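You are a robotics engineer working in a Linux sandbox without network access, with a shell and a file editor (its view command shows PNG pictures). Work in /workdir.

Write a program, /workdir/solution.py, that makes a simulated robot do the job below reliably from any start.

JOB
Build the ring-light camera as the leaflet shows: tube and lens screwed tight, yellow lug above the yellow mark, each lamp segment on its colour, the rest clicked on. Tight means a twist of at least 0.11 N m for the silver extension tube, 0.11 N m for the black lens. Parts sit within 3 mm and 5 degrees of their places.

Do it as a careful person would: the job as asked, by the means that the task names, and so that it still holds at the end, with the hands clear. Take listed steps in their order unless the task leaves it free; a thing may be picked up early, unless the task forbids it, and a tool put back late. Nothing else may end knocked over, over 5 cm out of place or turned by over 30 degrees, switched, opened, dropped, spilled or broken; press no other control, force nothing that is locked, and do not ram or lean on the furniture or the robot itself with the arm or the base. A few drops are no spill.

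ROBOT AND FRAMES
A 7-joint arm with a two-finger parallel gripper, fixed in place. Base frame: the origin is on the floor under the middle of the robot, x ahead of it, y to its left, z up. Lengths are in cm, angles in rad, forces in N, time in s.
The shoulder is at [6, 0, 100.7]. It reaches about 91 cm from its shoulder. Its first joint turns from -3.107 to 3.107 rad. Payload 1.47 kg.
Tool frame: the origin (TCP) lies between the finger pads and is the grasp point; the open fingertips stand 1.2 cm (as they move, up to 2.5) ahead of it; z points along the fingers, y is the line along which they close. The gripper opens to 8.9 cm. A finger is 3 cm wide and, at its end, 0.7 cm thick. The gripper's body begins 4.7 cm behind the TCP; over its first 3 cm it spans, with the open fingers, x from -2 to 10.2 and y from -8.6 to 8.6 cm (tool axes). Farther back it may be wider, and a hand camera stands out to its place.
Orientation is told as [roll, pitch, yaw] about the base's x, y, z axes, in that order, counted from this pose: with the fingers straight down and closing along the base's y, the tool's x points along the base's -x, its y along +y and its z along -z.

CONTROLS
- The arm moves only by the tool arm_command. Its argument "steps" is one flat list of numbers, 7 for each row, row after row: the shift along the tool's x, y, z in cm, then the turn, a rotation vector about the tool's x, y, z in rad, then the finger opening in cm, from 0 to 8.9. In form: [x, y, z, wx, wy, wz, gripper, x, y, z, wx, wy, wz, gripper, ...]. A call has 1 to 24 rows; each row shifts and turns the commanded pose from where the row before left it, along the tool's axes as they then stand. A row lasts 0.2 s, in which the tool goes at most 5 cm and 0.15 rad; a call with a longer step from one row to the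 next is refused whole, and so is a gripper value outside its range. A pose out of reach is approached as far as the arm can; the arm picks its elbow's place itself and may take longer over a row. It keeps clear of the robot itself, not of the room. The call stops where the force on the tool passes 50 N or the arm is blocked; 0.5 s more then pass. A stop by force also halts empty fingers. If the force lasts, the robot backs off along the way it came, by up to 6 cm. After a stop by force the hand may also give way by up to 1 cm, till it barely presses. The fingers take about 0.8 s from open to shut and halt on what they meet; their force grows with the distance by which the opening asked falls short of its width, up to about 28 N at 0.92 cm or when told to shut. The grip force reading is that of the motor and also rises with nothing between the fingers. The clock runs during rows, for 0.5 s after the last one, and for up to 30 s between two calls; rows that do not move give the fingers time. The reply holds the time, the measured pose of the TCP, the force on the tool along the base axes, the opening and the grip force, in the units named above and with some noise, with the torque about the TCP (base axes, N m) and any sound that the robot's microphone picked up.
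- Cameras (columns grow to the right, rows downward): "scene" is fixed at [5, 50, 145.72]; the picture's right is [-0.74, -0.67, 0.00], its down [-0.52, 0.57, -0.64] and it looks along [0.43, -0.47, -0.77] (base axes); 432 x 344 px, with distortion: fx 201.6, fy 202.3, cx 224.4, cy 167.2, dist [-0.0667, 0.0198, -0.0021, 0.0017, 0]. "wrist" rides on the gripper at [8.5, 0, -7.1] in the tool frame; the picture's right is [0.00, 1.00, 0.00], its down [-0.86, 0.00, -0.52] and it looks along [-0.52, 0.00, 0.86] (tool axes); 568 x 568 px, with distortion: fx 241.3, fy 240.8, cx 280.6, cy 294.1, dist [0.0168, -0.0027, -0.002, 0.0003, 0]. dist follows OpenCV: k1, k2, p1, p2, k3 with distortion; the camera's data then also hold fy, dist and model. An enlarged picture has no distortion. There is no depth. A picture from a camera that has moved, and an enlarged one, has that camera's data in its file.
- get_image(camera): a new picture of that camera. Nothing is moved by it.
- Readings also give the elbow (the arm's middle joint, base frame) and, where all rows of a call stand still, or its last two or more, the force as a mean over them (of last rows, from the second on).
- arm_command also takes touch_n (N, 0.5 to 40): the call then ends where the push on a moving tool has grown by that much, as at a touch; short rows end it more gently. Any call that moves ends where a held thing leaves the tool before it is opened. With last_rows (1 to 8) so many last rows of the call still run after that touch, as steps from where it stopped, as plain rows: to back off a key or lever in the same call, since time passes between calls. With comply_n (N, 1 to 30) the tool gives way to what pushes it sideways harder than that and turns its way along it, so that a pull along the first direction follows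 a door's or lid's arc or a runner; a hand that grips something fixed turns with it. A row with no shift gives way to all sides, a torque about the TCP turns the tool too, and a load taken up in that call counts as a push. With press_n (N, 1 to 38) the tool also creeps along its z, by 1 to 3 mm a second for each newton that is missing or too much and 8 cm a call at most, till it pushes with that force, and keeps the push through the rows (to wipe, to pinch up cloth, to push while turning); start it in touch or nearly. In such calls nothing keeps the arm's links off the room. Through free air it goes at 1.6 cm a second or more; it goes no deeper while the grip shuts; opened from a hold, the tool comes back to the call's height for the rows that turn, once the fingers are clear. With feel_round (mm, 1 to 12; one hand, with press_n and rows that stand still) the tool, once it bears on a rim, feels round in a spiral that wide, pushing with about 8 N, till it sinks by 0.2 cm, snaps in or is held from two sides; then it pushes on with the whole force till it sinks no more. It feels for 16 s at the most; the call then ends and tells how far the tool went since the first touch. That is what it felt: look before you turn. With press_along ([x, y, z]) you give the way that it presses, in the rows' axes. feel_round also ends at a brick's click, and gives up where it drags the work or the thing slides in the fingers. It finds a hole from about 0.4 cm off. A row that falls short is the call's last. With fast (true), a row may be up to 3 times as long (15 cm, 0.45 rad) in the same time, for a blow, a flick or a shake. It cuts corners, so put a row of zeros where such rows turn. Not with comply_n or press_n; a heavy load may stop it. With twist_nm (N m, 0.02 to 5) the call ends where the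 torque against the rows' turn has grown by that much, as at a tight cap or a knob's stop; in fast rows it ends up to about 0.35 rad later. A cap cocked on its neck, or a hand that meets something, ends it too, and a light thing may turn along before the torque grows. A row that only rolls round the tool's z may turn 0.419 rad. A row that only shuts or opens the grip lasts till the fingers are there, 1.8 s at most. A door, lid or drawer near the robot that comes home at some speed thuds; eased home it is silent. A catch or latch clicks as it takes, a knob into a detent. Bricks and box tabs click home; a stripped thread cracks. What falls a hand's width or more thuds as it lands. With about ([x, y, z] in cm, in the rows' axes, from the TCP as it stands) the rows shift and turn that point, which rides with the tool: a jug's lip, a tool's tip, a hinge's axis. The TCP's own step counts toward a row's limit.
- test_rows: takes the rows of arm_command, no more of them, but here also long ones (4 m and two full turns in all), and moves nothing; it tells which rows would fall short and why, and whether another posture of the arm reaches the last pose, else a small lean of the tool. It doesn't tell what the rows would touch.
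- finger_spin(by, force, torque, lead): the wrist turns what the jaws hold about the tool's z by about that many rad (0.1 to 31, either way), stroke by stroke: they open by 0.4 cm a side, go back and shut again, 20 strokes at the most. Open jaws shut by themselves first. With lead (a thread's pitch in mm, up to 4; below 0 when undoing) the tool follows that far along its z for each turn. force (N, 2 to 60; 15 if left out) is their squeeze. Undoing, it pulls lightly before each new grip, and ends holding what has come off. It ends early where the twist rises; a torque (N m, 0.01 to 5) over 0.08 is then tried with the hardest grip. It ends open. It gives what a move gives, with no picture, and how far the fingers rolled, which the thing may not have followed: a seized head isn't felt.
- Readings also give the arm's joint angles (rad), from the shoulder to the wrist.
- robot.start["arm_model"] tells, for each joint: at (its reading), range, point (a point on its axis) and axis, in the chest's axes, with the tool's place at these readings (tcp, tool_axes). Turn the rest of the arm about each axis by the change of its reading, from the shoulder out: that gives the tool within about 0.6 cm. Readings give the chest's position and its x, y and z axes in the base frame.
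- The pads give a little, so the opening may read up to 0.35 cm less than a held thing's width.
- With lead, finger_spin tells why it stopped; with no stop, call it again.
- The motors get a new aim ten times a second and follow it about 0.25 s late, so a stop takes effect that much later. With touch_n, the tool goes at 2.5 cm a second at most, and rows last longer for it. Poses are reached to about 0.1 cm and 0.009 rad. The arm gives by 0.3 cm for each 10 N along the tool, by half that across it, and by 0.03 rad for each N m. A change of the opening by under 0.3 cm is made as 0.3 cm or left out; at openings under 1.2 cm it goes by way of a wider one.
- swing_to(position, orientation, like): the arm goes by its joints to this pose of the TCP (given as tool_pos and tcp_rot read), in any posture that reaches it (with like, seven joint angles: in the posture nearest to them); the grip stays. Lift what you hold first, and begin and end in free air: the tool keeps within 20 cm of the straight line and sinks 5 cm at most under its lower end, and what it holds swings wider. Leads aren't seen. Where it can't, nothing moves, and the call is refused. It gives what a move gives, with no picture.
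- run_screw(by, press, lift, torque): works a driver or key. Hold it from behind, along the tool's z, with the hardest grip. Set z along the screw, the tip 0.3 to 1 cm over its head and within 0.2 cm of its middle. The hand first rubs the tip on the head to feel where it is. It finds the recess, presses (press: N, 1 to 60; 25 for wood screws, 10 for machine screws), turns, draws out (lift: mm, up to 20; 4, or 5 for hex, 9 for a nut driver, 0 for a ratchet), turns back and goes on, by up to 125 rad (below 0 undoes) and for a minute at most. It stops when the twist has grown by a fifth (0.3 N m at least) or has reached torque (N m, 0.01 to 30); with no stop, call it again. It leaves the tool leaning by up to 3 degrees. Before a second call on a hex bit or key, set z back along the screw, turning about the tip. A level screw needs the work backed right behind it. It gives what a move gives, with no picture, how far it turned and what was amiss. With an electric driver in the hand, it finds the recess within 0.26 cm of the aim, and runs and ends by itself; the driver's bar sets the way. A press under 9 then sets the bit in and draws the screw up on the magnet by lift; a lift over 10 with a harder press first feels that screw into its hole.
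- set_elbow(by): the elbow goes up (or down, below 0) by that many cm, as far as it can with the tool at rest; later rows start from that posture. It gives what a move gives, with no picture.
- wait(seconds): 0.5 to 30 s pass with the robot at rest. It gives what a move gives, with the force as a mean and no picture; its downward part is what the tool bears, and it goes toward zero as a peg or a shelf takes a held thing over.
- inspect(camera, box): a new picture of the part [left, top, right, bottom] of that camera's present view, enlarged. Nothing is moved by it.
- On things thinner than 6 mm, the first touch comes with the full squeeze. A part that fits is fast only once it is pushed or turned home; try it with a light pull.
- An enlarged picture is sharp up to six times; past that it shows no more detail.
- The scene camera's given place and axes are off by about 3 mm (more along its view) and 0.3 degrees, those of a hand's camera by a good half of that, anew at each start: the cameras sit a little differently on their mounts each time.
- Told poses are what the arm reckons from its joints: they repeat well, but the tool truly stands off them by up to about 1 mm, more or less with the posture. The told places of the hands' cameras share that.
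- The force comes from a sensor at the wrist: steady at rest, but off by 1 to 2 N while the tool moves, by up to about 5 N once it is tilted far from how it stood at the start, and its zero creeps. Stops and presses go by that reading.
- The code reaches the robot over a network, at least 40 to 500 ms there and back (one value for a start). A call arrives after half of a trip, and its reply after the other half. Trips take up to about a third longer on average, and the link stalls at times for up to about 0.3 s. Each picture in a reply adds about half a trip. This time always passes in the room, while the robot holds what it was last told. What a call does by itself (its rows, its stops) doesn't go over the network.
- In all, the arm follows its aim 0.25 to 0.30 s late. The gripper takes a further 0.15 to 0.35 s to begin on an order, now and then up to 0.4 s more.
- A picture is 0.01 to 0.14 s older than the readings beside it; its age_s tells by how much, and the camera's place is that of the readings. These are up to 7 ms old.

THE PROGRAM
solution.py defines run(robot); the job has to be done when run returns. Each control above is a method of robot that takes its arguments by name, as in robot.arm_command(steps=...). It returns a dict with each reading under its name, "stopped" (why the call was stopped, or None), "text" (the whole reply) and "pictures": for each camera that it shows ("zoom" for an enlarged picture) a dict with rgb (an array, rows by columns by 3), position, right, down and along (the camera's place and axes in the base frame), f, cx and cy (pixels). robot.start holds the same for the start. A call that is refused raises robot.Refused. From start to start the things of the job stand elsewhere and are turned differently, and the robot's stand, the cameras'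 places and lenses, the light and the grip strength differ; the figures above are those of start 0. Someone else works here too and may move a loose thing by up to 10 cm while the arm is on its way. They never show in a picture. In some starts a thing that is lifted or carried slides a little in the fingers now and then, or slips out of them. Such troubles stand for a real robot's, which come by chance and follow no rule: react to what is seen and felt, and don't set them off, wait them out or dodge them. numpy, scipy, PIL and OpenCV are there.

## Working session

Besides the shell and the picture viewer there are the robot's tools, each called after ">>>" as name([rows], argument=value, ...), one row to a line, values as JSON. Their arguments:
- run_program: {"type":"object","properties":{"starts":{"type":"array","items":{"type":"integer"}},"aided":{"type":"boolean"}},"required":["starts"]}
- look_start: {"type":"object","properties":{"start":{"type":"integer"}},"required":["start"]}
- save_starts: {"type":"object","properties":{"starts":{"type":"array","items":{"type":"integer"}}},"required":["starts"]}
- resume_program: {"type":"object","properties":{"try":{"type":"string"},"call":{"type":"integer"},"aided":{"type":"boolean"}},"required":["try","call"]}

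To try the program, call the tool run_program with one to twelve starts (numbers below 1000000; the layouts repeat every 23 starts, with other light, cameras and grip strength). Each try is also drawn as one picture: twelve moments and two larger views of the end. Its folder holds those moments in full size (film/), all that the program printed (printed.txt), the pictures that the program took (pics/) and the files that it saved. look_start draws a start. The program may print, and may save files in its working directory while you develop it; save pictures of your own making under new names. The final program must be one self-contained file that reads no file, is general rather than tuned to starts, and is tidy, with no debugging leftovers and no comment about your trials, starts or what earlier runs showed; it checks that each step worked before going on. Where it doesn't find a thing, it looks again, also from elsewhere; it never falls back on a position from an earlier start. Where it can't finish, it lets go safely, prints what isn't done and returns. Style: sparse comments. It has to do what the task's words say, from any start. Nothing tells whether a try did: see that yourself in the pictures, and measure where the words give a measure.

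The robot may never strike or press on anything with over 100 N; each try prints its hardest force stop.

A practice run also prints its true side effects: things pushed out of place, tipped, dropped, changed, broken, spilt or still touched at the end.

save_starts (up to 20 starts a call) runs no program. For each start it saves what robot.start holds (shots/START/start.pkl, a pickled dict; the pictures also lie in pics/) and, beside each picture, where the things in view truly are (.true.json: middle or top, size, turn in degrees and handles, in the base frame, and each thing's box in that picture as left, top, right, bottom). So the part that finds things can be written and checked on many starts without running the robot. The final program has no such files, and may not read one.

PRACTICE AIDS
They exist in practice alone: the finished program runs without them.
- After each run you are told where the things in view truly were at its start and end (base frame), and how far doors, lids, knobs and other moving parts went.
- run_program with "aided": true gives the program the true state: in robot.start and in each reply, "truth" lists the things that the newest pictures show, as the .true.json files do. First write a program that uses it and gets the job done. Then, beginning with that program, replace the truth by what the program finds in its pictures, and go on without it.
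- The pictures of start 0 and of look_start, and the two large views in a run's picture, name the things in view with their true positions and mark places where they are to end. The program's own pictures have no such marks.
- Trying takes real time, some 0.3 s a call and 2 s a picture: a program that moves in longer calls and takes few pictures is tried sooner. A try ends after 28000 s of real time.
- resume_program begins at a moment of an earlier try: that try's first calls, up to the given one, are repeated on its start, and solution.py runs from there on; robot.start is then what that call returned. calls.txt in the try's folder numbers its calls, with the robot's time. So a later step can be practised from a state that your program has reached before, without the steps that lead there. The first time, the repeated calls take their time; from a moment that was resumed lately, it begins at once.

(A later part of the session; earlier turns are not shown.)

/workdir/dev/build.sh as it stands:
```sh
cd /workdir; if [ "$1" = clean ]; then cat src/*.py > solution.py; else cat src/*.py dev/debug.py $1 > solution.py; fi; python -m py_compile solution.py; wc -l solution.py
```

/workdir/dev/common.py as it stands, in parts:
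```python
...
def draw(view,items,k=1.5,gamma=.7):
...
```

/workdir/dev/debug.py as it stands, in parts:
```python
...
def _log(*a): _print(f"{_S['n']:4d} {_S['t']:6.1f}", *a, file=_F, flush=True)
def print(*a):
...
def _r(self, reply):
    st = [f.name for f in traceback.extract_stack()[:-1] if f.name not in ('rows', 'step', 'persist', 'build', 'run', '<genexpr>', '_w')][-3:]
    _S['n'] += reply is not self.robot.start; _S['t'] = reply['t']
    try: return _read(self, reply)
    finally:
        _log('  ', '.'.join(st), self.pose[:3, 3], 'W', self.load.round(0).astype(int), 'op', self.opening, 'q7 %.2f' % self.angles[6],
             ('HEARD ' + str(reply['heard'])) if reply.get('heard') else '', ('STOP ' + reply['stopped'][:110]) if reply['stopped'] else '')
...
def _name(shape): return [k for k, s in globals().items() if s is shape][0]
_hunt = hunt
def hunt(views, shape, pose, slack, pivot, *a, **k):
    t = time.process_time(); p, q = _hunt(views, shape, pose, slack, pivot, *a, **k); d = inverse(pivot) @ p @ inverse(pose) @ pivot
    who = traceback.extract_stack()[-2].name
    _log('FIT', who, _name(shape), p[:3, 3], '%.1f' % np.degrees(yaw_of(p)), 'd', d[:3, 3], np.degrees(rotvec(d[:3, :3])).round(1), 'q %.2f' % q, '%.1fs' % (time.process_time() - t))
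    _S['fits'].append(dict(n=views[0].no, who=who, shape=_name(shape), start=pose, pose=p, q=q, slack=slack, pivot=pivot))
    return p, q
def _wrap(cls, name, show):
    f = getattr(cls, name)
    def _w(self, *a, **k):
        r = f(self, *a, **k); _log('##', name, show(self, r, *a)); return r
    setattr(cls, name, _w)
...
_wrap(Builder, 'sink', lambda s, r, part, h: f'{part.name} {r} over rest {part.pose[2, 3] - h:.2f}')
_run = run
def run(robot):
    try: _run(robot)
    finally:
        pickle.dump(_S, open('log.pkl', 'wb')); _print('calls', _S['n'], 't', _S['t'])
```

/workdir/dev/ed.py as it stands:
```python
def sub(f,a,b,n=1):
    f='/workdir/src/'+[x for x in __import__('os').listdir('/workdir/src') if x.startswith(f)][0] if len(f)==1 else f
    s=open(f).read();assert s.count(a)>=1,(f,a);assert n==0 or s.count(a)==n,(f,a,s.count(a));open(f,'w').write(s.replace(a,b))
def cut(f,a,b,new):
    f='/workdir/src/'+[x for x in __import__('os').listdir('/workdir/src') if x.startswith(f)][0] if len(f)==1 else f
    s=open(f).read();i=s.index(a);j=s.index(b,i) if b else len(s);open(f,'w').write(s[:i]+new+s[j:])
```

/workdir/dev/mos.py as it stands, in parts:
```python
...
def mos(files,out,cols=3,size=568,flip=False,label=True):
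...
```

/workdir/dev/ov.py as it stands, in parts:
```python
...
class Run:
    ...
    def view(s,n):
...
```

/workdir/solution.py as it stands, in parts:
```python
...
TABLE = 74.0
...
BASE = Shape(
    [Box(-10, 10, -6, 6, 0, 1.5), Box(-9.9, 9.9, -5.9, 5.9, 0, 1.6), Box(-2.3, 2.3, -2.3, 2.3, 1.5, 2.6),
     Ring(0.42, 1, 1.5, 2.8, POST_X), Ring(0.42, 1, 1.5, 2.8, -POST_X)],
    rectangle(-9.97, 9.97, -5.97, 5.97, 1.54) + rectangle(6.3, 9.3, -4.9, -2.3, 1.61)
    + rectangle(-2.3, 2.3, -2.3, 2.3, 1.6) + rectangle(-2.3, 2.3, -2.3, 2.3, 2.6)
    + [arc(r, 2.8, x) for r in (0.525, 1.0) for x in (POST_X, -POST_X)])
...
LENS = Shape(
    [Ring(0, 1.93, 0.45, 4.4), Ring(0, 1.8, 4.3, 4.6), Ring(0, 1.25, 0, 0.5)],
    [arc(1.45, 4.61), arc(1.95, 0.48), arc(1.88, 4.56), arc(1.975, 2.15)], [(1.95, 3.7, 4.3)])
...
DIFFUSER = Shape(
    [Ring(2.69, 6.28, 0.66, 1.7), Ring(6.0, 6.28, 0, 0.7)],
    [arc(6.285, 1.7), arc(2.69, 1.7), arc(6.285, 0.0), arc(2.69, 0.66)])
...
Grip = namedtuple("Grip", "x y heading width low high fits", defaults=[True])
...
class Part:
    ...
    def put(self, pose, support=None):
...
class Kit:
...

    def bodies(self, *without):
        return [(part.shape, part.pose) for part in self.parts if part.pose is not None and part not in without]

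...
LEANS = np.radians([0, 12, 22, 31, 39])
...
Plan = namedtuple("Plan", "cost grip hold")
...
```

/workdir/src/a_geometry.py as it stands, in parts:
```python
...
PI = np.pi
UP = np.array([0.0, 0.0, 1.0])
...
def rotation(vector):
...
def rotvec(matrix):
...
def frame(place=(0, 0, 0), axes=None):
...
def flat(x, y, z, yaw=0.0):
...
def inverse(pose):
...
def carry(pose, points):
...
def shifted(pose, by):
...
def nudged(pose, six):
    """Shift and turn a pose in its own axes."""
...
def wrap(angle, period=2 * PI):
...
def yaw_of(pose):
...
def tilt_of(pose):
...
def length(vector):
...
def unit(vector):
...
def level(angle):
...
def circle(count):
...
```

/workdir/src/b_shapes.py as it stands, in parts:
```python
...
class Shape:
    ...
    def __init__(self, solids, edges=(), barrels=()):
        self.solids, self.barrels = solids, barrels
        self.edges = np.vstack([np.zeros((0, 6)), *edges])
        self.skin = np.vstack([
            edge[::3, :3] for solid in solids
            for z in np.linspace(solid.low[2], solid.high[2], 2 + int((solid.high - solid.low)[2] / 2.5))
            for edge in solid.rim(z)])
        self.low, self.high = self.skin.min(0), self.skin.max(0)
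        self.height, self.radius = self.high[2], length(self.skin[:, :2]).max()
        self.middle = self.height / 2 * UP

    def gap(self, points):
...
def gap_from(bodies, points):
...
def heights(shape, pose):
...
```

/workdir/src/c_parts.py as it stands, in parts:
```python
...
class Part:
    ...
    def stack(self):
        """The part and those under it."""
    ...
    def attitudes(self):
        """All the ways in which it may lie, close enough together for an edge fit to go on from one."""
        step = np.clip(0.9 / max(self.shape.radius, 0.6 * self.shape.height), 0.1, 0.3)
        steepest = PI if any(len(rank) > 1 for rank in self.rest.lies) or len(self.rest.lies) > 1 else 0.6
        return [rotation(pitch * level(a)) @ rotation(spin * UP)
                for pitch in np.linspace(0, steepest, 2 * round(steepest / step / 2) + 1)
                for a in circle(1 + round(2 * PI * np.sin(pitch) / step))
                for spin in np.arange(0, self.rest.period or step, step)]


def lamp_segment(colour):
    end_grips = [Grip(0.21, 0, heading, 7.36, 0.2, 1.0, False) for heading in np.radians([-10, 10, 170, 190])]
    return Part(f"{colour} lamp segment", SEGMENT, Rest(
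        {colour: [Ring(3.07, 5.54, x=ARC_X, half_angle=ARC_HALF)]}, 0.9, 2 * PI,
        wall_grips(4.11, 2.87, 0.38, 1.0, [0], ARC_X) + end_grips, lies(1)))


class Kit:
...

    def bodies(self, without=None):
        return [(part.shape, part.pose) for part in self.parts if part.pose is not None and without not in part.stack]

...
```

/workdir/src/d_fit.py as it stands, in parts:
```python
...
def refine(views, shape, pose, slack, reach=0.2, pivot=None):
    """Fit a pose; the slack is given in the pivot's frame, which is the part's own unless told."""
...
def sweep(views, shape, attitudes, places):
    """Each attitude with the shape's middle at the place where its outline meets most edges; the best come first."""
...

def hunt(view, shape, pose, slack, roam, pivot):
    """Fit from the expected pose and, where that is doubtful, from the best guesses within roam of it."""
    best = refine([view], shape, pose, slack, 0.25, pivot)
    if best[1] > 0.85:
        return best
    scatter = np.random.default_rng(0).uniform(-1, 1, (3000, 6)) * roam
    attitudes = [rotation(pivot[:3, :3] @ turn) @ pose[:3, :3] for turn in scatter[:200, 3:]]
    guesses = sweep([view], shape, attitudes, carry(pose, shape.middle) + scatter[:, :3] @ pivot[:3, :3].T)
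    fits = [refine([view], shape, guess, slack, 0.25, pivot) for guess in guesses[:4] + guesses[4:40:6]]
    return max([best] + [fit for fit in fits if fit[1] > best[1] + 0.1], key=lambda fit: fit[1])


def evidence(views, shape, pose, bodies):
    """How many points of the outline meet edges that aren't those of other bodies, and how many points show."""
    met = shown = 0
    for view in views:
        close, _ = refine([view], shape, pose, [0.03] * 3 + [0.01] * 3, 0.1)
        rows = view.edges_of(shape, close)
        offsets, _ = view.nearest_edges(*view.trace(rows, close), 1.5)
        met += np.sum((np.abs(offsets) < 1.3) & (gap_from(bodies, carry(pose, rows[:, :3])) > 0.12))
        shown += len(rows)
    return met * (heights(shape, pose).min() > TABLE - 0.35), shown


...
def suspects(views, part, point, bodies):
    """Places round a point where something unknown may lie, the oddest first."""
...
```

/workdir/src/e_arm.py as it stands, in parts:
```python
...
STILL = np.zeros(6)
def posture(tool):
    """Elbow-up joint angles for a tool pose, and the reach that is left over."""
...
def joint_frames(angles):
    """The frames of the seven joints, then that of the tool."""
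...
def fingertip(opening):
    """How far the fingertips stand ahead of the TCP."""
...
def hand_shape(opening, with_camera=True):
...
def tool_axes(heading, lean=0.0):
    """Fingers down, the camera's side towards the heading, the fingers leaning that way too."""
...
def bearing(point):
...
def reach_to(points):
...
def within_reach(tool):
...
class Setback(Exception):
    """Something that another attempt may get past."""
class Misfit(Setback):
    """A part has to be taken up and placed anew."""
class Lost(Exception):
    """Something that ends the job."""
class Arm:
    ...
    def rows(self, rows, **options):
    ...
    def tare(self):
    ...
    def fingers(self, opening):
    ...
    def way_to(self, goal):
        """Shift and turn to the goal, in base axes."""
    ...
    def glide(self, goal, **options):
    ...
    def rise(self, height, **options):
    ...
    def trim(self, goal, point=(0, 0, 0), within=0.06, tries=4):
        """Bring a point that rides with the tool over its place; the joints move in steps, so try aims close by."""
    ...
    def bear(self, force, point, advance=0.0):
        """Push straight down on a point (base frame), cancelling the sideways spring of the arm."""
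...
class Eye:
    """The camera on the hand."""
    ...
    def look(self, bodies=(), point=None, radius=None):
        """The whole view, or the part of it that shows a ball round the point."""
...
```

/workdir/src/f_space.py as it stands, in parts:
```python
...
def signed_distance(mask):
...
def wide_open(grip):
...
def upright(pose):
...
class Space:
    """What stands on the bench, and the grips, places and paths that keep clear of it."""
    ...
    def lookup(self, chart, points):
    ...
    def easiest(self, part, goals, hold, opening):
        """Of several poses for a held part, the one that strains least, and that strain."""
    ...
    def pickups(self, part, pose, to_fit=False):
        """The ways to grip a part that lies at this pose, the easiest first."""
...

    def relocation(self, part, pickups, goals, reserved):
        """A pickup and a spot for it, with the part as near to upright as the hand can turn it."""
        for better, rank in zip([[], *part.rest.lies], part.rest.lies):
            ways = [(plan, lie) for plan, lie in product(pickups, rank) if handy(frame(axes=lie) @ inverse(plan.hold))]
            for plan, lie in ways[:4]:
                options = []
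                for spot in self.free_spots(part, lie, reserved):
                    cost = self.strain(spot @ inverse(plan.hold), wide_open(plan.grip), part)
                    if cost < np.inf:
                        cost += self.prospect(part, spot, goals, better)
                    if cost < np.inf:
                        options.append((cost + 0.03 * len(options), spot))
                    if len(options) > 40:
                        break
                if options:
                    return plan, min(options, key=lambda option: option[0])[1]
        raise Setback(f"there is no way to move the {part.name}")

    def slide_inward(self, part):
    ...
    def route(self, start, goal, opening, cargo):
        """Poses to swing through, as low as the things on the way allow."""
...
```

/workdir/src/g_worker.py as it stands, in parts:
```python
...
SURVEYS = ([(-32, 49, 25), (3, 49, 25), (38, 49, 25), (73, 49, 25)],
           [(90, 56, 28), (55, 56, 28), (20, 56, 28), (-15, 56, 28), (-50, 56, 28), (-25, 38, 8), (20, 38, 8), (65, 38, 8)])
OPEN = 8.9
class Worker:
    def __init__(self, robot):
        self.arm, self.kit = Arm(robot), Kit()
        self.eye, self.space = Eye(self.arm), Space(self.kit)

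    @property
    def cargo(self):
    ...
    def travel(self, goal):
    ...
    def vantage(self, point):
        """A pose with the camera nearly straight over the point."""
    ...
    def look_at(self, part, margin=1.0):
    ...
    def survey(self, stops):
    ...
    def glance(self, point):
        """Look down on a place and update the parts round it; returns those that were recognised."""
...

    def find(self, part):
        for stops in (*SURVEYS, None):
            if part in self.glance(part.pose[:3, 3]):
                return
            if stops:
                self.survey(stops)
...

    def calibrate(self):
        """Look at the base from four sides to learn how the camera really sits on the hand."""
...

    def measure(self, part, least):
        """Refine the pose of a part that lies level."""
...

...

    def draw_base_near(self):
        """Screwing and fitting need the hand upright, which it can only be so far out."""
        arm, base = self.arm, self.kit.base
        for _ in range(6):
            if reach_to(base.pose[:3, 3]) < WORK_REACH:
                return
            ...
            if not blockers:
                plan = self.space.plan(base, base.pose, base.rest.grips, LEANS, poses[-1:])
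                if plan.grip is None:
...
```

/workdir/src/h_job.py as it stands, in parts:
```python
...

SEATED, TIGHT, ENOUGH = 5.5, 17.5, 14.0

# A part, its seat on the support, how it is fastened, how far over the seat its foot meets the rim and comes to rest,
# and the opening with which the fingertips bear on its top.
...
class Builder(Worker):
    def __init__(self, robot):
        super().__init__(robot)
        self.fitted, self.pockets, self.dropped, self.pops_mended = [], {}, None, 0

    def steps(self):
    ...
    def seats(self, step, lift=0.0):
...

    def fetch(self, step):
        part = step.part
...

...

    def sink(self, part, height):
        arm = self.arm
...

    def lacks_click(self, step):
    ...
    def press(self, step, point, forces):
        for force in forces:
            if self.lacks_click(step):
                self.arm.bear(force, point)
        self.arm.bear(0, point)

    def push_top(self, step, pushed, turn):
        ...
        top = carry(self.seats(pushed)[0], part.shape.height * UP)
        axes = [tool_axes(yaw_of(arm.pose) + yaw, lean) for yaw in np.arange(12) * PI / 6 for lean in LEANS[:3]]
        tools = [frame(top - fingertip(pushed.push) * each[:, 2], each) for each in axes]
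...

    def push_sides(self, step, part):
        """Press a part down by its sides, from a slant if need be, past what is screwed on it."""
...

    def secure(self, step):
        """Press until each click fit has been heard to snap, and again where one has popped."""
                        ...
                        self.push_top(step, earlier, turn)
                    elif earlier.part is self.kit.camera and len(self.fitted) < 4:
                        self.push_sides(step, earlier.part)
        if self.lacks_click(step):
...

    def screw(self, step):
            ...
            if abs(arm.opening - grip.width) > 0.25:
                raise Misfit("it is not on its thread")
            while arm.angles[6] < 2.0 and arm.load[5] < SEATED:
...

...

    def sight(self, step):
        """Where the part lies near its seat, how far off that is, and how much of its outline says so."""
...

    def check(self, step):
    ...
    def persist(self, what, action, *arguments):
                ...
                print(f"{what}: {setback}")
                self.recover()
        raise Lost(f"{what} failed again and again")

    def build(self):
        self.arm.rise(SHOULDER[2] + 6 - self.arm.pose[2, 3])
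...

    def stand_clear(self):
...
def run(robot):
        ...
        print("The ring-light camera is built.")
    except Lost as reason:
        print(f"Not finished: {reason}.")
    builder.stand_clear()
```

```bash
cd /workdir/dev && python - <<'E'
from ed import *
sub('c','''    def bodies(self, without=None):
        return [(part.shape, part.pose) for part in self.parts if part.pose is not None and without not in part.stack]''','''    def bodies(self, *without):
        return [(part.shape, part.pose) for part in self.parts if part.pose is not None and part not in without]''')
cut('c',"        step = np.clip(0.9","def lamp_segment",'''        step = np.clip(0.9 / max(self.shape.radius, 0.6 * self.shape.height), 0.13, 0.3)
        steepest = PI if sum(map(len, self.rest.lies)) > 1 else 0.6
        return [rotation(pitch * level(a)) @ rotation(spin * UP)
                for pitch in np.linspace(0, steepest, 2 * round(steepest / step / 2) + 1)
                for a in circle(1 + round(2 * PI * np.sin(pitch) / step))
                for spin in np.arange(0, self.rest.period or step, step)]

    def settle(self, pose):
        """Take on a pose that was seen, less the noise in what can't be told from it."""
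        middle, axis = carry(pose, self.shape.middle), pose[:3, 2]
        if tilt_of(pose) < 0.06:
            pose = flat(*middle - self.shape.middle, yaw_of(pose))
        elif not self.rest.period:
            pose = nudged(flat(*pose[:3, 3], np.arctan2(axis[1], axis[0])), (0, 0, 0, 0, tilt_of(pose), 0))
        self.astray = tilt_of(pose) > 0.01 or pose[2, 3] > TABLE + 0.3
        self.put(pose if self.astray else shifted(pose, (TABLE - pose[2, 3]) * UP))


''')
cut('g',"    def find(self","    def calibrate",'''    def track_down(self, part, point):
        """Search round a point for a part that may lie any way up, and make sure of it from close by."""
        bodies = self.kit.bodies(*(rider for rider in self.kit.parts if part in rider.stack))

        def views_of(place, radius):
            for turn in (1.3, PI, -1.3):
                self.travel(self.vantage(place + 10 * level(bearing(place) + turn)))
                yield self.eye.look(bodies, place, radius)

        views = list(views_of(np.r_[point[:2], TABLE + 3], 16))
        for centre in suspects(views, part, point, bodies):
            pose, share = recognise(views, part, centre, bodies)
            if share > 0.45 or centre is point:
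                centre = carry(pose, part.shape.middle) if share > 0.45 else point
                pose, share = recognise(list(views_of(centre, part.shape.size + 3)), part, centre, bodies)
                if share > 0.52:
                    part.settle(pose)
                    return True
        return False

    def find(self, part):
        """Look where it was, then round about, then all over the bench."""
        footing = part.stack[-1]
        if not part.astray and (self.kit.base in part.stack[1:] or footing in self.glance(footing.pose[:3, 3])):
            return
        if self.track_down(part, part.middle):
            return
        if not part.astray:
            self.survey(SURVEYS[1])
            if footing in self.glance(footing.pose[:3, 3]):
                return
        if not any(self.track_down(part, point) for point in self.space.districts(part.middle)):
            raise Lost(f"the {part.name} is nowhere to be seen")

''')
sub('b',"        self.middle = self.height / 2 * UP\n","        self.middle, self.size = self.height / 2 * UP, np.hypot(self.radius, self.height / 2)\n")
cut('g',"    def measure(self","    def draw_base_near",'''    def measure(self, part):
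        pivot, turn = frame(part.middle), min(part.rest.period, 0.05)
        pose, share = hunt(self.look_at(part), part.shape, part.pose,
                           [0.3, 0.3, 0.05, 0, 0, turn], [1.5, 1.5, 0, 0, 0, 3 * turn], pivot)
        if share < 0.45 or abs(pose[2, 3] - part.pose[2, 3]) > 0.4:
            part.astray = True
            raise Setback(f"the {part.name} is not where it was")
        part.put(pose, part.support)

    def measure_hold(self, part):
        """A held part can slide and swivel between the pads; returns whether it was made out."""
        pads, turn = self.arm.pose @ frame((0, 0, 1.8)), min(part.rest.period, 0.02)
        roam = [2, 0.2, min(part.shape.height, 3.5), 0, 0.3, 8 * turn]
        pose, share = hunt(self.look_at(part, 1.3), part.shape, part.pose, [0.3, 0.1, 0.3, 0.01, 0.08, turn], roam, pads)
        if share > 0.45:
            part.put(pose, self.arm)
        return share > 0.45

    def grasp(self, part, plan):
        arm, tool = self.arm, part.pose @ inverse(plan.hold)
        way = unit(UP - tool[2, 1] * tool[:3, 1])
        clear = heights(part.shape, part.pose).max() - heights(hand_shape(plan.grip.width), tool).min() + 0.7
        self.travel(shifted(tool, clear * way + 3 * UP))
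        arm.fingers(wide_open(plan.grip))
        self.measure(part)
        tool = part.pose @ inverse(plan.hold)
        arm.glide(shifted(tool, clear * way), touch_n=6)
        if arm.glide(tool, pace=0.4, touch_n=5) and length(arm.way_to(tool)[:3]) > 0.2:
            part.astray = True
            raise Setback("the fingers met something")
        arm.trim(tool)
        arm.fingers(0)
        if not -0.95 < arm.opening - plan.grip.width < 0.25:
            raise Setback("the fingers missed it")
        self.taken, part.astray = (plan.grip, part.pose), False
        part.put(part.pose, arm)
        arm.least_opening = arm.opening - 0.7

    def release(self, part, support=None):
        arm = self.arm
        part.put(part.pose, support)
        arm.least_opening = 0.0
        arm.fingers(min(arm.opening + 1.25, OPEN))

    def withdraw(self, part):
        arm = self.arm
        depth = heights(part.shape, part.pose).max() - heights(hand_shape(round(arm.opening, 1)), arm.pose).min()
        arm.rise(2.0, pace=0.7)
        arm.glide(within_reach(shifted(arm.pose, depth * UP)))

    def set_down(self, part, spot):
        arm = self.arm
        self.travel(shifted(spot, 3.5 * UP) @ inverse(part.place))
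        sure = self.measure_hold(part)
        if not arm.glide(shifted(spot, 0.8 * UP) @ inverse(part.place), touch_n=4):
            arm.rise(-1.2, pace=0.15, touch_n=2.5)
        self.release(part)
        part.astray = not (sure and upright(spot) and abs(part.pose[2, 3] - TABLE) < 0.4)
        part.put(spot)
        self.withdraw(part)

    def set_aside(self, part, goals=(), reserved=()):
        """Move a part, with any grip that reaches it, to where the hand gets at it better."""
        plan, spot = self.space.relocation(part, self.space.pickups(part, part.pose), goals, reserved)
        if plan is None:
            raise Setback(f"there is no way to move the {part.name}")
        self.grasp(part, plan)
        self.arm.rise(2.5, pace=0.7)
        self.set_down(part, spot)

    def unload(self):
        part, (grip, origin) = self.cargo, self.taken
        plan, spot = self.space.relocation(part, [Plan(0, grip, part.place)])
        self.set_down(part, spot if plan else origin)

''')
sub('g',"        self.eye, self.space = Eye(self.arm), Space(self.kit)\n","        self.eye, self.space = Eye(self.arm), Space(self.kit)\n        self.taken = None\n")
sub('g',"self.space.plan(base, base.pose, base.rest.grips, LEANS, poses[-1:])","self.space.plan(base, self.space.pickups(base, base.pose), poses[-1:])")
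sub('g',"""        for _ in range(6):
            if reach_to(base""","""        if base.astray:
            self.find(base)
        for _ in range(6):
            if reach_to(base""")
sub('f',"    def relocation(self, part, pickups, goals, reserved):","    def relocation(self, part, pickups, goals=(), reserved=()):")
sub('f','''        raise Setback(f"there is no way to move the {part.name}")
''','''        return None, None

    def districts(self, point):
        """Places from which to search all of the mat that is within reach, the nearest first."""
        places = self.grid[::60, ::60].reshape(-1, 3)
        places = places[(self.lookup(signed_distance(self.mat), places) > -5) & (reach_to(places) < 88)]
        return places[np.argsort(length(places - point))] + 2 * UP
''')

sub('h',"self.fitted, self.pockets, self.dropped, self.pops_mended = [], {}, None, 0","self.fitted, self.pockets, self.pops_mended = [], {}, 0")
cut('h',"    def fetch(self","    def sink(",'''    def in_seat(self, step, pose, lift):
        off, period = inverse(self.seats(step)[0]) @ pose, step.part.rest.period
        return (length(off[:2, 3]) < 0.25 and -0.28 < off[2, 3] < lift + 0.28
                and max(tilt_of(off), period and abs(wrap(yaw_of(off), period))) < 0.07)

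    def fetch(self, step):
        """Take the part in a grip from which it can be fitted, unless it has fallen into its seat."""
        part = step.part
        for _ in range(6):
            self.find(part)
            if part.astray and self.in_seat(step, part.pose, step.rest):
                part.astray = False
                return part.put(part.pose, step.support)
            goals = self.seats(step, step.rest + 0.1)
            plan = self.space.plan(part, self.space.pickups(part, part.pose, to_fit=True), goals)
            if plan.grip:
                self.grasp(part, plan)
                return self.arm.rise(2.5, pace=0.7)
            self.set_aside(part, goals)
        raise Lost(f"no grip suits the {part.name}")

    def offer(self, step):
        """Lower the held part until it rests in its seat, looking again whenever it stops short."""
        arm, part = self.arm, step.part
        for attempt in range(4):
            index, strain = self.space.easiest(part, self.seats(step, step.rest + 0.3), part.place, arm.opening + 0.9)
            if strain == np.inf:
                self.unload()
                raise Setback("it has shifted too far in the fingers")
            hover = within_reach(self.seats(step, step.rim + 2 + part.shape.height / 8)[index] @ inverse(part.place))
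            if length(arm.way_to(hover)) > 0.3:
                self.travel(hover)
            self.measure(step.support)
            if not self.measure_hold(part):
                raise Setback("it sits askew in the fingers")
            seat = self.seats(step)[index]
            above = shifted(seat, (step.rim + 0.35) * UP + 0.1 * (attempt > 1) * level(2.5 * attempt))
            if not arm.glide(above @ inverse(part.place), touch_n=5):
                arm.trim(above @ inverse(part.place), part.place[:3, 3], 0.025, 12)
                arm.tare()
                if self.sink(part, seat[2, 3] + step.rest):
                    return
            arm.rise(step.rim + 1.0, pace=0.5)
        raise Setback("it doesn't go into its seat")

''')
sub('h',"""            if self.lacks_click(step):
                self.arm.bear(force, point)
""","""            if self.lacks_click(step) and (force < 16 or self.arm.load[2] > 3):
                self.arm.bear(force, point)
""")
sub('h',"for yaw in np.arange(12) * PI / 6 for lean","for yaw in circle(12) for lean")
cut('h',"    def push_sides(","    def secure(",'''    def push_corners(self, step):
        """A camera that has popped loose is drawn up by what is screwed on it, then pushed home by its corners."""
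        arm, base = self.arm, self.kit.base
        heading = bearing(base.middle) + wrap(yaw_of(base.pose) + PI / 4 - bearing(base.middle), PI / 2)
        tool = inverse(base.pose) @ frame(carry(base.pose, (CAMERA_TOP + fingertip(4.3)) * UP), tool_axes(heading))
        self.travel(shifted(base.pose @ tool, 9 * UP))
        arm.fingers(5.2)
        self.measure(base)
        above = shifted(base.pose @ tool, 0.9 * UP)
        if arm.glide(above, pace=0.4, touch_n=4):
            raise Setback("the fingers met something")
        arm.trim(above)
        arm.tare()
        arm.fingers(0)
        arm.rise(0.45, pace=0.1, touch_n=7)
        arm.fingers(4.3)
        arm.rise(-2, pace=0.15, touch_n=2.5)
        self.press(step, base.middle, (8, 15, 21, 25, 28))
        arm.fingers(5.2)
        arm.rise(9, pace=0.7)

''')
sub('h',"self.push_sides(step, earlier.part)","self.push_corners(step)")
sub('h',"earlier.part is self.kit.camera and len(self.fitted) < 4:","earlier.part is self.kit.camera and step.fastening == \"screw\":")
sub('h',"SEATED, TIGHT, ENOUGH = 5.5, 17.5, 14.0\n","SEATED, TIGHT, ENOUGH = 5.5, 17.5, 14.0\nCAMERA_TOP = 5.4\n")
cut('h',"    def sight(self","    def build(self",'''    def check(self, step, lift=0.0):
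        """See that the part lies in its seat, or by lift over it where it has yet to be pressed home."""
        part, spin = step.part, min(step.part.rest.period, 0.03)
        for turn in (1.2, -1.2, None):
            seat = min(self.seats(step, lift), key=lambda seat: abs(wrap(yaw_of(seat) - yaw_of(part.pose))))
            part.put(seat, step.support)
            slack = np.array([0.2, 0.2, 0.2, 0.03, 0.03, spin])
            pose, share = hunt(self.look_at(part), part.shape, seat, slack, 5 * slack, seat)
            if share > 0.5 and self.in_seat(step, pose, lift):
                return
            if turn:
                top = carry(seat, part.shape.height * UP)
                self.travel(frame(top + 6 * UP, tool_axes(bearing(top) + turn)))
                self.measure(step.support)
        part.astray = bool(lift) or not step.fastening
        raise (Misfit if part.astray else Setback)("it doesn't sit in its place")

    def place(self, step):
        part = step.part
        if not self.cargo:
            self.fetch(step)
        if self.cargo:
            self.offer(step)
            if part in self.kit.pillars:
                self.press(step, part.pose[:3, 3], (8, 15, 21, 25))
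            self.release(part, step.support)
            if step.fastening != "screw":
                self.withdraw(part)
            if step.fastening == "click" and self.lacks_click(step):
                self.check(step, step.rest)

    def fit(self, step, done):
        if step.support.astray:
            step.support.astray, self.kit.base.astray = False, True
            self.find(self.kit.base)
        try:
            for stage in [self.place, *[self.screw] * (step.fastening == "screw"), self.secure, self.check][len(done):]:
                done.append(stage(step))
        except Misfit:
            done.clear()
            raise
        self.fitted.append(step)

    def recover(self):
        arm, part = self.arm, self.cargo
        if part and not arm.least_opening:
            part.put(self.space.fallen(part))
            part.astray = True
        if not self.cargo:
            arm.fingers(min(arm.opening + 1.25, OPEN))
        arm.glide(within_reach(shifted(arm.pose, 4 * UP)), pace=0.7)

    def persist(self, what, action, *arguments):
        for attempt in range(8):
            try:
                if attempt:
                    self.recover()
                if self.cargo and self.cargo not in self.kit.pillars:
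                    self.unload()
                return action(*arguments)
            except (Setback, self.arm.robot.Refused) as setback:
                print(f"{what}: {setback}")
        raise Lost(f"{what} failed again and again")

''')
sub('h','''                raise Misfit("it is not on its thread")''','''                step.part.astray = True
                raise Misfit("it is not on its thread")''')
sub('h',"""        self.recover()
        heading =""","""        if self.cargo:
            self.unload()
        heading =""")
sub('h',"""    except Lost as reason:
        print(f"Not finished: {reason}.")
    builder.stand_clear()""","""    except Lost as reason:
        left = [step.part.name for step in builder.steps() if step.part not in [each.part for each in builder.fitted]]
        print(f"Not finished: {reason}.")
    builder.persist("standing clear", builder.stand_clear)""")
sub('h',"        left = [step.part.name for step in builder.steps() if step.part not in [each.part for each in builder.fitted]]\n","")
sub('f',"    def districts(self",'''    def fallen(self, part):
        """The pose at which a part that drops straight down first meets something."""
        skin, bodies = carry(part.pose, part.shape.skin), self.kit.bodies(part)
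        drops = np.linspace(0, skin[:, 2].min() - TABLE, 60)
        hits = (drop for drop in drops if gap_from(bodies, skin - drop * UP).min() < -0.1)
        return shifted(part.pose, -next(hits, drops[-1]) * UP)

    def districts(self''')

f='/workdir/dev/debug.py'
cut(f,"def hunt(views","def _wrap",'''def hunt(view, shape, pose, slack, roam, pivot):
    t = time.process_time(); p, q = _hunt(view, shape, pose, slack, roam, pivot); d = inverse(pivot) @ p @ inverse(pose) @ pivot
    who = traceback.extract_stack()[-2].name
    _log('FIT', who, _name(shape), p[:3, 3], '%.1f' % np.degrees(yaw_of(p)), 'd', d[:3, 3], np.degrees(rotvec(d[:3, :3])).round(1), 'q %.2f' % q, '%.1fs' % (time.process_time() - t))
    _S['fits'].append(dict(n=view.no, who=who, shape=_name(shape), start=pose, pose=p, q=q, slack=slack, roam=roam, pivot=pivot))
    return p, q
_rec = recognise
def recognise(views, part, centre, bodies):
    t = time.process_time(); p, q = _rec(views, part, centre, bodies)
    _log('REC', part.name, 'from', centre, 'middle', carry(p, part.shape.middle), 'tilt %.0f q %.2f %.1fs' % (np.degrees(tilt_of(p)), q, time.process_time() - t))
    _S.setdefault('recs', []).append(dict(ns=[v.no for v in views], part=part.name, centre=centre, pose=p, q=q))
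    return p, q
_fit = Builder.fit
def _f(self, step, done):
    k, a = self.kit, self.arm
    _S.setdefault('states', {})[_S['n']] = dict(
        parts=[('arm' if p.support is a else p.support and p.support.name, p.place, p.astray) for p in k.parts], error=self.eye.error,
        mat=np.packbits(self.space.mat), clutter=np.packbits(self.space.clutter > 0), fitted=len(self.fitted), pockets=self.pockets, done=list(done),
        arm=(a.grip, a.least_opening, a.snaps, a.pops, a.rest_load), mended=self.pops_mended, taken=self.taken and (tuple(self.taken[0]), self.taken[1]))
    _log('STATE', step.part.name); return _fit(self, step, done)
Builder.fit = _f
''')
sub(f,"_run = run\n","""_wrap(Space, 'relocation', lambda s, r, part, *a: r[0] and 'lean %.0f -> %.0f, tilt %.0f -> %.0f at %s cost %.1f' % (
    *np.degrees(np.arcsin([(p @ inverse(r[0].hold))[2, 0] for p in (part.pose, r[1])])), np.degrees(tilt_of(part.pose)), np.degrees(tilt_of(r[1])), r[1][:2, 3], r[0].cost))
_run = run
""")
sub(f,"'<genexpr>', '_w')","'<genexpr>', '_w', '_f')")
E
cat > res.py <<'E'
# usage: res.py RUN_START CALL  -> dev/state.py (append to build; resumes Builder at a STATE line)
import sys,pickle,zlib,base64
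a,b=sys.argv[1].split('_');S=pickle.load(open(f'/workdir/runs/{a}_start{b}/log.pkl','rb'));n=int(sys.argv[2])
blob=base64.b64encode(zlib.compress(pickle.dumps(S['states'][n])))
open('/workdir/dev/state.py','w').write(f'''
import zlib,base64
_ST=pickle.loads(zlib.decompress(base64.b64decode({blob!r})));_N={n};_MORE={int(sys.argv[3]) if len(sys.argv)>3 else 1}
def _build(self):
    k,a,s=self.kit,self.arm,_ST;by={{p.name:p for p in k.parts}};by['arm']=a
    for p,(sup,place,astray) in zip(k.parts,s['parts']):p.support,p.place,p.astray=by.get(sup),place,astray
    un=lambda x:np.unpackbits(x)[:self.space.mat.size].reshape(self.space.mat.shape)>0
    self.eye.error,self.space.mat,self.space.clutter=s['error'],un(s['mat']),signed_distance(un(s['clutter']))
    a.grip,a.least_opening,a.snaps,a.pops,a.rest_load=s['arm'];self.pops_mended=s['mended'];self.pockets=s['pockets']
    self.taken=s['taken'] and (Grip(*s['taken'][0]),s['taken'][1])
    if self.pockets:self.read_pockets=lambda:None
    for i,step in enumerate(self.steps()):
        if i<s['fitted']:self.fitted.append(step);continue
        self.persist(f"fitting the {{step.part.name}}",self.fit,step,s['done'] if i==s['fitted'] else []);print(step.part.name+': done')
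        if i+1>=s['fitted']+_MORE:break
Builder.build=_build
_run2=run
def run(robot):
    robot.start['pictures']=robot.get_image(camera='wrist')['pictures'];_S['n']=_N+1;_run2(robot)
''')
E
cat > x3.py <<'E'
# ---- simulated drops
_rng=None;_dropped=set();_P=0.6
_travel=Worker.travel
def _tr(self,goal):
    global _rng
    a,part=self.arm,self.cargo
    _rng=_rng or np.random.default_rng(int(a.robot.start['pictures']['wrist']['rgb'].sum()))
    if part and part.name not in _dropped and any(f.name=='offer' for f in traceback.extract_stack()):
        _dropped.add(part.name)
        if _rng.random()<(_P/2 if 'segment' in part.name or 'pillar' in part.name else _P):
            goal=within_reach(goal);stops=self.space.route(a.pose,goal,a.opening,part);f=_rng.uniform(0.1,1.25)
            q=posture(stops[0])[0]*(1-f)+posture(stops[-1])[0]*f
            _travel(self,goal if f>1 else joint_frames(q)[-1])
            v=a.pose[:3,:3].T@(unit((goal-a.pose)[:3,3]*[1,1,0])*_rng.uniform(0,1.5) if f<1 else _rng.normal(size=3)*[.12,.12,0])
            lo,a.least_opening=a.least_opening,0;a.grip=a.opening+1;a.rows([np.r_[v,0,0,0]]*3+[STILL]*3)
            _log('DROP',part.name,'f %.2f'%f,part.pose[:3,3]);a.rise(1.0);a.least_opening=lo;a.fingers(0)
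    _travel(self,goal)
Worker.travel=_tr
_td=Worker.track_down
def _t(self,part,point):
    _S['td']=_S.get('td',0)+1
    if _S['td']>3:raise Lost('dev limit')
    r=_td(self,part,point)
    if r:_S['td']=0
    return r
Worker.track_down=_t
E
cd ..; sh dev/build.sh dev/x3.py; cd dev; cat > t4.py <<'E'
from ov import *
import time
k=Kit()
for t,n in (('034_62',353),('034_64',661),('034_64',727),('034_66',325),('034_66',506),('034_62',213)):
    R=Run(t);f=R.fits[n];v=R.view(n);S=globals()[f['shape']];t0=time.time()
    p,q=hunt(v,S,f['start'],f['slack'],[2,.2,min(S.height,3.5),0,.3,8*f['slack'][5]],f['pivot'])
    d=inverse(f['pivot'])@p@inverse(f['start'])@f['pivot']
    print(t,n,'was %.2f now %.2f'%(f['q'],q),d[:3,3],np.degrees(rotvec(d[:3,:3])),round(time.time()-t0,1))
R=Run('034_70');vs=[R.view(n) for n in (179,195)]
for v in vs:v.blockers=[b for b in v.blockers if b[0] is not LENS]
B=[(BASE,flat(26.2,32.1,74,np.radians(-148))),(DIFFUSER,flat(34.8,55.3,74))]
for c in suspects(vs,k.lens,np.array([17.3,42.2,76.3]),B):
    t0=time.time();p,q=recognise(vs,k.lens,c,B);print(c,carry(p,LENS.middle),np.degrees(tilt_of(p)),q,time.time()-t0)
    if q>.5:break
print({p.name:len(p.attitudes()) for p in k.parts})
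E
python t4.py
```

```text
1705 solution.py
034_62 353 was 0.70 now 0.55 [-0.893  0.128  2.837] [ 0.152  1.269 -0.004] 2.5
034_64 661 was 0.64 now 0.83 [ 0.46   0.054 -0.12 ] [-0.021  0.097 -5.121] 1.5
034_64 727 was 0.57 now 0.82 [ 0.345 -0.009 -0.03 ] [ 0.087  0.129 -4.9  ] 2.2
034_66 325 was 0.68 now 0.76 [ 0.043  0.104 -0.072] [ 0.017 -0.253 -0.   ] 2.3
034_66 506 was 0.86 now 0.85 [ 0.03  -0.083  0.016] [ 0.105  0.04  -0.326] 0.2
034_62 213 was 0.70 now 0.70 [-0.035  0.083  0.055] [ 0.108  0.985 -0.   ] 2.8
[17.3 42.2 76.3] [17.029 45.167 75.98 ] 86.72434247903844 0.2336244541484716 6.452746868133545
[18.3 34.2 76. ] [17.147 31.196 76.294] 23.260627803118577 0.32510288065843623 3.7075231075286865
[24.3 32.2 77. ] [26.721 31.037 78.744] 11.008625410263164 0.5644444444444444 3.9640657901763916
{'base': 3626, 'ring housing': 3626, 'diffuser': 69, 'filter': 142, 'camera': 852, 'white lamp segment': 5356, 'blue lamp segment': 5356, 'red lamp segment': 5356, 'green lamp segment': 5356, 'lens': 142, 'pillar holder': 1121, 'extension tube': 142, 'first pillar': 761, 'second pillar': 761}
```

```bash
cd /workdir/dev && python - <<'E'
from ed import *
cut('d',"    best = refine([view], shape, pose, slack, 0.25, pivot)","def evidence",'''    expected = best = refine([view], shape, pose, slack, 0.25, pivot)
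    for scatter in np.random.default_rng(0).uniform(-1, 1, (2, 3000, 6)) * [[[1]], [[0.35]]] * roam:
        if best[1] < 0.8:
            attitudes = [rotation(pivot[:3, :3] @ turn) @ pose[:3, :3] for turn in scatter[:120, 3:]]
            guesses = sweep([view], shape, attitudes, carry(pose, shape.middle) + scatter[:, :3] @ pivot[:3, :3].T)
            fits = [refine([view], shape, guesses[i], slack, 0.25, pivot) for i in (0, 1, 3, 7, 15, 30)]
            best = max([best, *fits], key=lambda fit: fit[1])
            pose = best[0]
    return best if best[1] > expected[1] + 0.07 else expected


''')
sub('/workdir/dev/debug.py',"    try: _run(robot)\n","""    _ins = robot.inspect
    def ins(**k):
        r = _ins(**k); _S.setdefault('truth', {})[_S['n'] + 1] = r.get('truth'); return r
    robot.inspect = ins
    try: _run(robot)
""")
E
python t4.py | head -6; cd ..; sh dev/build.sh dev/x3.py
```

```text
034_62 353 was 0.70 now 0.69 [-1.018  0.074  2.024] [-0.407  5.639  0.003] 2.5
034_64 661 was 0.64 now 0.83 [ 0.465  0.054 -0.127] [-0.035  0.14  -5.115] 1.4
034_64 727 was 0.57 now 0.82 [ 0.35  -0.008 -0.034] [ 0.322  0.185 -4.893] 1.5
034_66 325 was 0.68 now 0.76 [ 0.043  0.104 -0.072] [ 0.017 -0.253 -0.   ] 2.5
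034_66 506 was 0.86 now 0.85 [ 0.03  -0.083  0.016] [ 0.105  0.04  -0.326] 0.2
034_62 213 was 0.70 now 0.70 [-0.035  0.083  0.055] [ 0.108  0.985 -0.   ] 1.9
1710 solution.py
```

>>> run_program(starts=[46,48], aided=true)

```text
start 46: the program ran to its end; ended at 898 s after 503 calls; force stops 0; side effects: none; picture: runs/040_start46/film.png
truly, at the start (base frame, cm): camera base middle [56.8, 19.3, 75.4], turned -35.0 degrees; ring housing middle [80.1, 7.4, 74.6], turned -48.0 degrees; white lamp segment middle [46.9, 10.8, 74.5], turned -107.0 degrees; blue lamp segment middle [63.9, -4.2, 74.5], turned -7.0 degrees; red lamp segment middle [80.0, -11.5, 74.5], turned -140.0 degrees; green lamp segment middle [73.9, -2.3, 74.5], turned 41.0 degrees; blue camera middle [29.5, 33.2, 76.2], turned 69.0 degrees; silver extension tube middle [24.4, 50.7, 75.2], turned 24.0 degrees; black lens middle [37.8, 29.9, 76.3], turned 2.0 degrees; brass-rimmed filter middle [31.6, 25.7, 74.6], turned -41.0 degrees; pillar middle [43.9, 37.6, 80.9], turned -45.0 degrees; pillar middle [47.4, 34.0, 80.9], turned -45.0 degrees; white diffuser ring middle [52.4, 52.9, 74.8], turned 88.0 degrees
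truly, at the end (base frame, cm): camera base middle [56.8, 19.3, 75.4], turned -35.0 degrees; ring housing middle [80.1, 7.4, 74.6], turned -48.0 degrees; white lamp segment middle [46.9, 10.8, 74.5], turned -107.0 degrees; blue lamp segment middle [63.9, -4.2, 74.5], turned -7.0 degrees; red lamp segment middle [80.0, -11.5, 74.5], turned -140.0 degrees; green lamp segment middle [73.9, -2.3, 74.5], turned 41.0 degrees; blue camera middle [56.8, 19.3, 78.0], turned -125.0 degrees; silver extension tube middle [56.8, 19.3, 81.0], turned -8.0 degrees; black lens middle [56.8, 19.3, 84.1], turned 30.0 degrees; brass-rimmed filter middle [56.8, 19.3, 86.4], turned -106.0 degrees; pillar middle [43.9, 37.6, 80.9], turned -45.0 degrees; pillar middle [75.0, 20.9, 74.8], turned -7.0 degrees; white diffuser ring middle [52.4, 52.9, 74.8], turned 88.0 degrees
47 fitting the camera: it slipped out of the fingers
446 fitting the first pillar: it slipped out of the fingers
502 Not finished: dev limit.
calls 503 t 898.3

start 48: the program ran to its end; ended at 1174 s after 588 calls; force stops 0; side effects: none; picture: runs/040_start48/film.png
truly, at the start (base frame, cm): camera base middle [57.1, 35.8, 75.4], turned 38.0 degrees; ring housing middle [80.8, 14.5, 74.6], turned -43.0 degrees; white lamp segment middle [44.7, 23.0, 74.5], turned 37.0 degrees; blue lamp segment middle [58.8, 12.2, 74.5], turned 71.0 degrees; red lamp segment middle [70.0, 30.8, 74.5], turned 175.0 degrees; green lamp segment middle [69.3, 3.0, 74.5], turned 153.0 degrees; blue camera middle [20.8, 52.8, 76.2], turned 78.0 degrees; silver extension tube middle [39.0, 37.7, 75.2], turned 1.0 degrees; black lens middle [27.0, 74.1, 76.3], turned 23.0 degrees; brass-rimmed filter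 middle [54.6, 53.5, 74.6], turned 111.0 degrees; pillar middle [43.9, 51.7, 80.9], turned -45.0 degrees; pillar middle [47.4, 48.2, 80.9], turned -45.0 degrees; white diffuser ring middle [34.0, 59.9, 74.8], turned -24.0 degrees
truly, at the end (base frame, cm): camera base middle [57.1, 35.8, 75.4], turned 38.0 degrees; ring housing middle [80.8, 14.5, 74.6], turned -43.0 degrees; white lamp segment middle [44.7, 23.0, 74.5], turned 37.0 degrees; blue lamp segment middle [58.8, 12.2, 74.5], turned 71.0 degrees; red lamp segment middle [70.0, 30.8, 74.5], turned 175.0 degrees; green lamp segment middle [69.3, 3.0, 74.5], turned 153.0 degrees; blue camera middle [57.1, 35.8, 78.0], turned 128.0 degrees; silver extension tube middle [57.1, 35.8, 81.0], turned 12.0 degrees; black lens middle [57.1, 35.8, 84.1], turned 71.0 degrees; brass-rimmed filter middle [50.1, 39.5, 75.6], turned 61.0 degrees; pillar middle [43.9, 51.7, 80.9], turned -45.0 degrees; pillar middle [47.4, 48.2, 80.9], turned -45.0 degrees; white diffuser ring middle [34.0, 59.9, 74.8], turned -24.0 degrees
47 fitting the camera: it slipped out of the fingers
121 fitting the extension tube: it slipped out of the fingers
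235 fitting the lens: it slipped out of the fingers
430 fitting the filter: it slipped out of the fingers
460 fitting the filter: there is no way to move the filter
481 fitting the filter: there is no way to move the filter
503 fitting the filter: there is no way to move the filter
524 fitting the filter: there is no way to move the filter
545 fitting the filter: there is no way to move the filter
566 fitting the filter: there is no way to move the filter
587 fitting the filter: there is no way to move the filter
587 Not finished: fitting the filter failed again and again.
calls 588 t 1173.7
```

```bash
cd /workdir; cat > dev/rl.sh <<'E'
# usage: rl.sh run start [from to]
awk -v a=${3:-0} -v b=${4:-99999} '$1>=a && $1<=b' /workdir/runs/$1_start$2/log.txt | grep -E "${G:-REC|DROP|reloc|PRINT fitting|Not fin}" | sed 's/  */ /g; s/\[ /[/g; s/ \]/]/g; s/^ //; s/from \[[^]]*\] middle //; s/ lamp segment//; s/extension //; s/PRINT fitting the //; s/## relocation/RELOC/' | cut -d' ' -f1,3- | cut -c1-130
E
sh dev/rl.sh 040 46; echo; sh dev/rl.sh 040 48 0 462
cat > dev/rv.py <<'E'
# usage: rv.py cols size run_start:call[:view] ...
from ov import *
ims=[];K={p.name:p for p in Kit().parts}
for t in sys.argv[3:]:
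    r,n,*w=t.split(':');R=Run(r);f=max((f for f in R.S['recs'] if f['ns'][-1]==int(n)),key=lambda f:f['q'])
    for i in (w[0] if w else '012'):ims.append(draw(R.view(f['ns'][int(i)]),[(K[f['part']].shape,f['pose'])],1))
mos(ims,'/tmp/a.png',int(sys.argv[1]),int(sys.argv[2]))
E
```

```text
45 DROP camera f 0.39 [42.69 29.2 81.54]
47 camera: it slipped out of the fingers
58 REC camera [45.23 26.94 76.77] tilt 140 q 0.29 9.2s
67 REC camera [43.9 31.73 77.77] tilt 158 q 0.16 7.3s
67 REC camera [27.1 16.89 74.4] tilt 162 q 0.00 7.3s
67 REC camera [49.52 30.31 76.73] tilt 129 q 0.89 7.1s
77 REC camera [49.49 30.29 76.7] tilt 129 q 0.91 8.3s
77 RELOC lean 10 -> -29, tilt 129 -> 90 at [27. 35.5] cost 18.2
107 REC camera [25.85 37.47 76.09] tilt 89 q 0.80 7.7s
116 REC camera [25.83 37.44 76.08] tilt 90 q 0.88 8.1s
116 RELOC lean -30 -> 60, tilt 90 -> 0 at [27. 38.5] cost 1.8
444 DROP first pillar f 1.09 [63.4 15.49 80.34]
446 first pillar: it slipped out of the fingers
457 REC first pillar [61.41 14.42 81.02] tilt 152 q 0.32 8.9s
466 REC first pillar [61.68 14.5 80.2] tilt 21 q 0.22 7.6s
466 REC first pillar [63.86 13.5 75.64] tilt 85 q 0.28 8.2s
466 REC first pillar [61.98 14.14 80.04] tilt 24 q 0.32 6.2s
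466 REC first pillar [75.63 7.01 75.7] tilt 154 q 0.00 6.2s
466 REC first pillar [59.82 17.14 75.71] tilt 90 q 0.22 5.3s
466 REC first pillar [63.6 20.49 76.13] tilt 70 q 0.38 5.4s
466 REC first pillar [69.93 1.72 74.62] tilt 88 q 0.23 9.1s
466 REC first pillar [59.75 16.99 78.26] tilt 104 q 0.34 7.5s
466 REC first pillar [47.98 10.75 75.51] tilt 14 q 0.00 7.8s
466 REC first pillar [53.46 21.17 77.61] tilt 109 q 0.35 5.3s
475 REC first pillar [59.67 9.99 76.15] tilt 15 q 0.00 6.2s
484 REC first pillar [60.78 9.82 75.54] tilt 15 q 0.00 7.0s
484 REC first pillar [49.07 -6.16 78.6] tilt 18 q 0.00 8.2s
484 REC first pillar [44.44 -3.09 74.46] tilt 90 q 0.36 7.2s
484 REC first pillar [64.73 -3.17 75.12] tilt 164 q 0.00 8.6s
484 REC first pillar [44.75 -3.38 74.48] tilt 90 q 0.34 7.5s
484 REC first pillar [64.59 -3.24 75.44] tilt 173 q 0.00 7.4s
484 REC first pillar [47.05 9.73 76.87] tilt 174 q 0.00 6.1s
484 REC first pillar [64.49 14.16 75.69] tilt 81 q 0.19 5.6s
484 REC first pillar [63.88 12.85 76.21] tilt 103 q 0.23 5.9s
484 REC first pillar [49.23 17.49 76.49] tilt 67 q 0.29 7.1s
493 REC first pillar [60.39 25.03 75.62] tilt 99 q 0.25 6.4s
502 REC first pillar [56.67 25.65 75.65] tilt 101 q 0.23 6.7s
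502 REC first pillar [73.95 17.41 76.87] tilt 28 q 0.00 6.3s
502 REC first pillar [63.3 22.89 75.96] tilt 89 q 0.33 7.3s
502 REC first pillar [63.37 20.96 75.86] tilt 84 q 0.30 6.7s
502 REC first pillar [48.45 11.14 76.84] tilt 165 q 0.00 7.9s
502 REC first pillar [64.4 14.19 75.38] tilt 100 q 0.31 5.9s
502 REC first pillar [47.53 10.78 75.34] tilt 44 q 0.00 7.5s
502 REC first pillar [48.24 34.09 77.96] tilt 17 q 0.00 7.5s
502 REC first pillar [55.82 26.31 75.44] tilt 94 q 0.26 7.1s
502 REC first pillar [47.67 24.05 74.87] tilt 89 q 0.20 6.3s
502 PRINT Not finished: dev limit.

45 DROP camera f 0.89 [54.92 37.83 79.04]
47 camera: it slipped out of the fingers
58 REC camera [53.58 39.28 77.86] tilt 0 q 0.89 7.7s
67 REC camera [53.57 39.26 77.83] tilt 0 q 0.88 7.4s
119 DROP tube f 1.08 [56.48 35.71 82.51]
121 tube: it slipped out of the fingers
132 REC tube [57.03 35.76 81.34] tilt 1 q 0.82 4.7s
142 REC tube [57.04 35.75 81.29] tilt 0 q 0.81 5.0s
223 RELOC lean 22 -> 22, tilt 0 -> 0 at [43.5 41.5] cost 1.5
235 lens: it slipped out of the fingers
246 REC lens [39.96 39.96 76.05] tilt 91 q 0.73 6.9s
255 REC lens [39.94 39.92 75.93] tilt 90 q 0.54 6.7s
255 RELOC lean -30 -> 60, tilt 90 -> 0 at [36. 38.5] cost 3.1
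395 RELOC lean 12 -> 12, tilt 0 -> 0 at [43.5 41.5] cost 1.6
428 DROP filter f 0.89 [57.23 35.58 88.08]
430 filter: it slipped out of the fingers
441 REC filter [58.31 36.68 79.66] tilt 92 q 0.70 6.4s
450 REC filter [58.59 36.4 79.69] tilt 92 q 0.40 6.1s
450 REC filter [50.03 39.5 75.65] tilt 151 q 0.79 7.5s
460 REC filter [50.03 39.48 75.6] tilt 151 q 0.84 7.0s
460 RELOC None
460 filter: there is no way to move the filter
```

```bash
cd /workdir/dev; python rv.py 3 400 040_46:457 040_48:255:1 040_48:441:1 040_48:460:1
```

```text
(no output)
```

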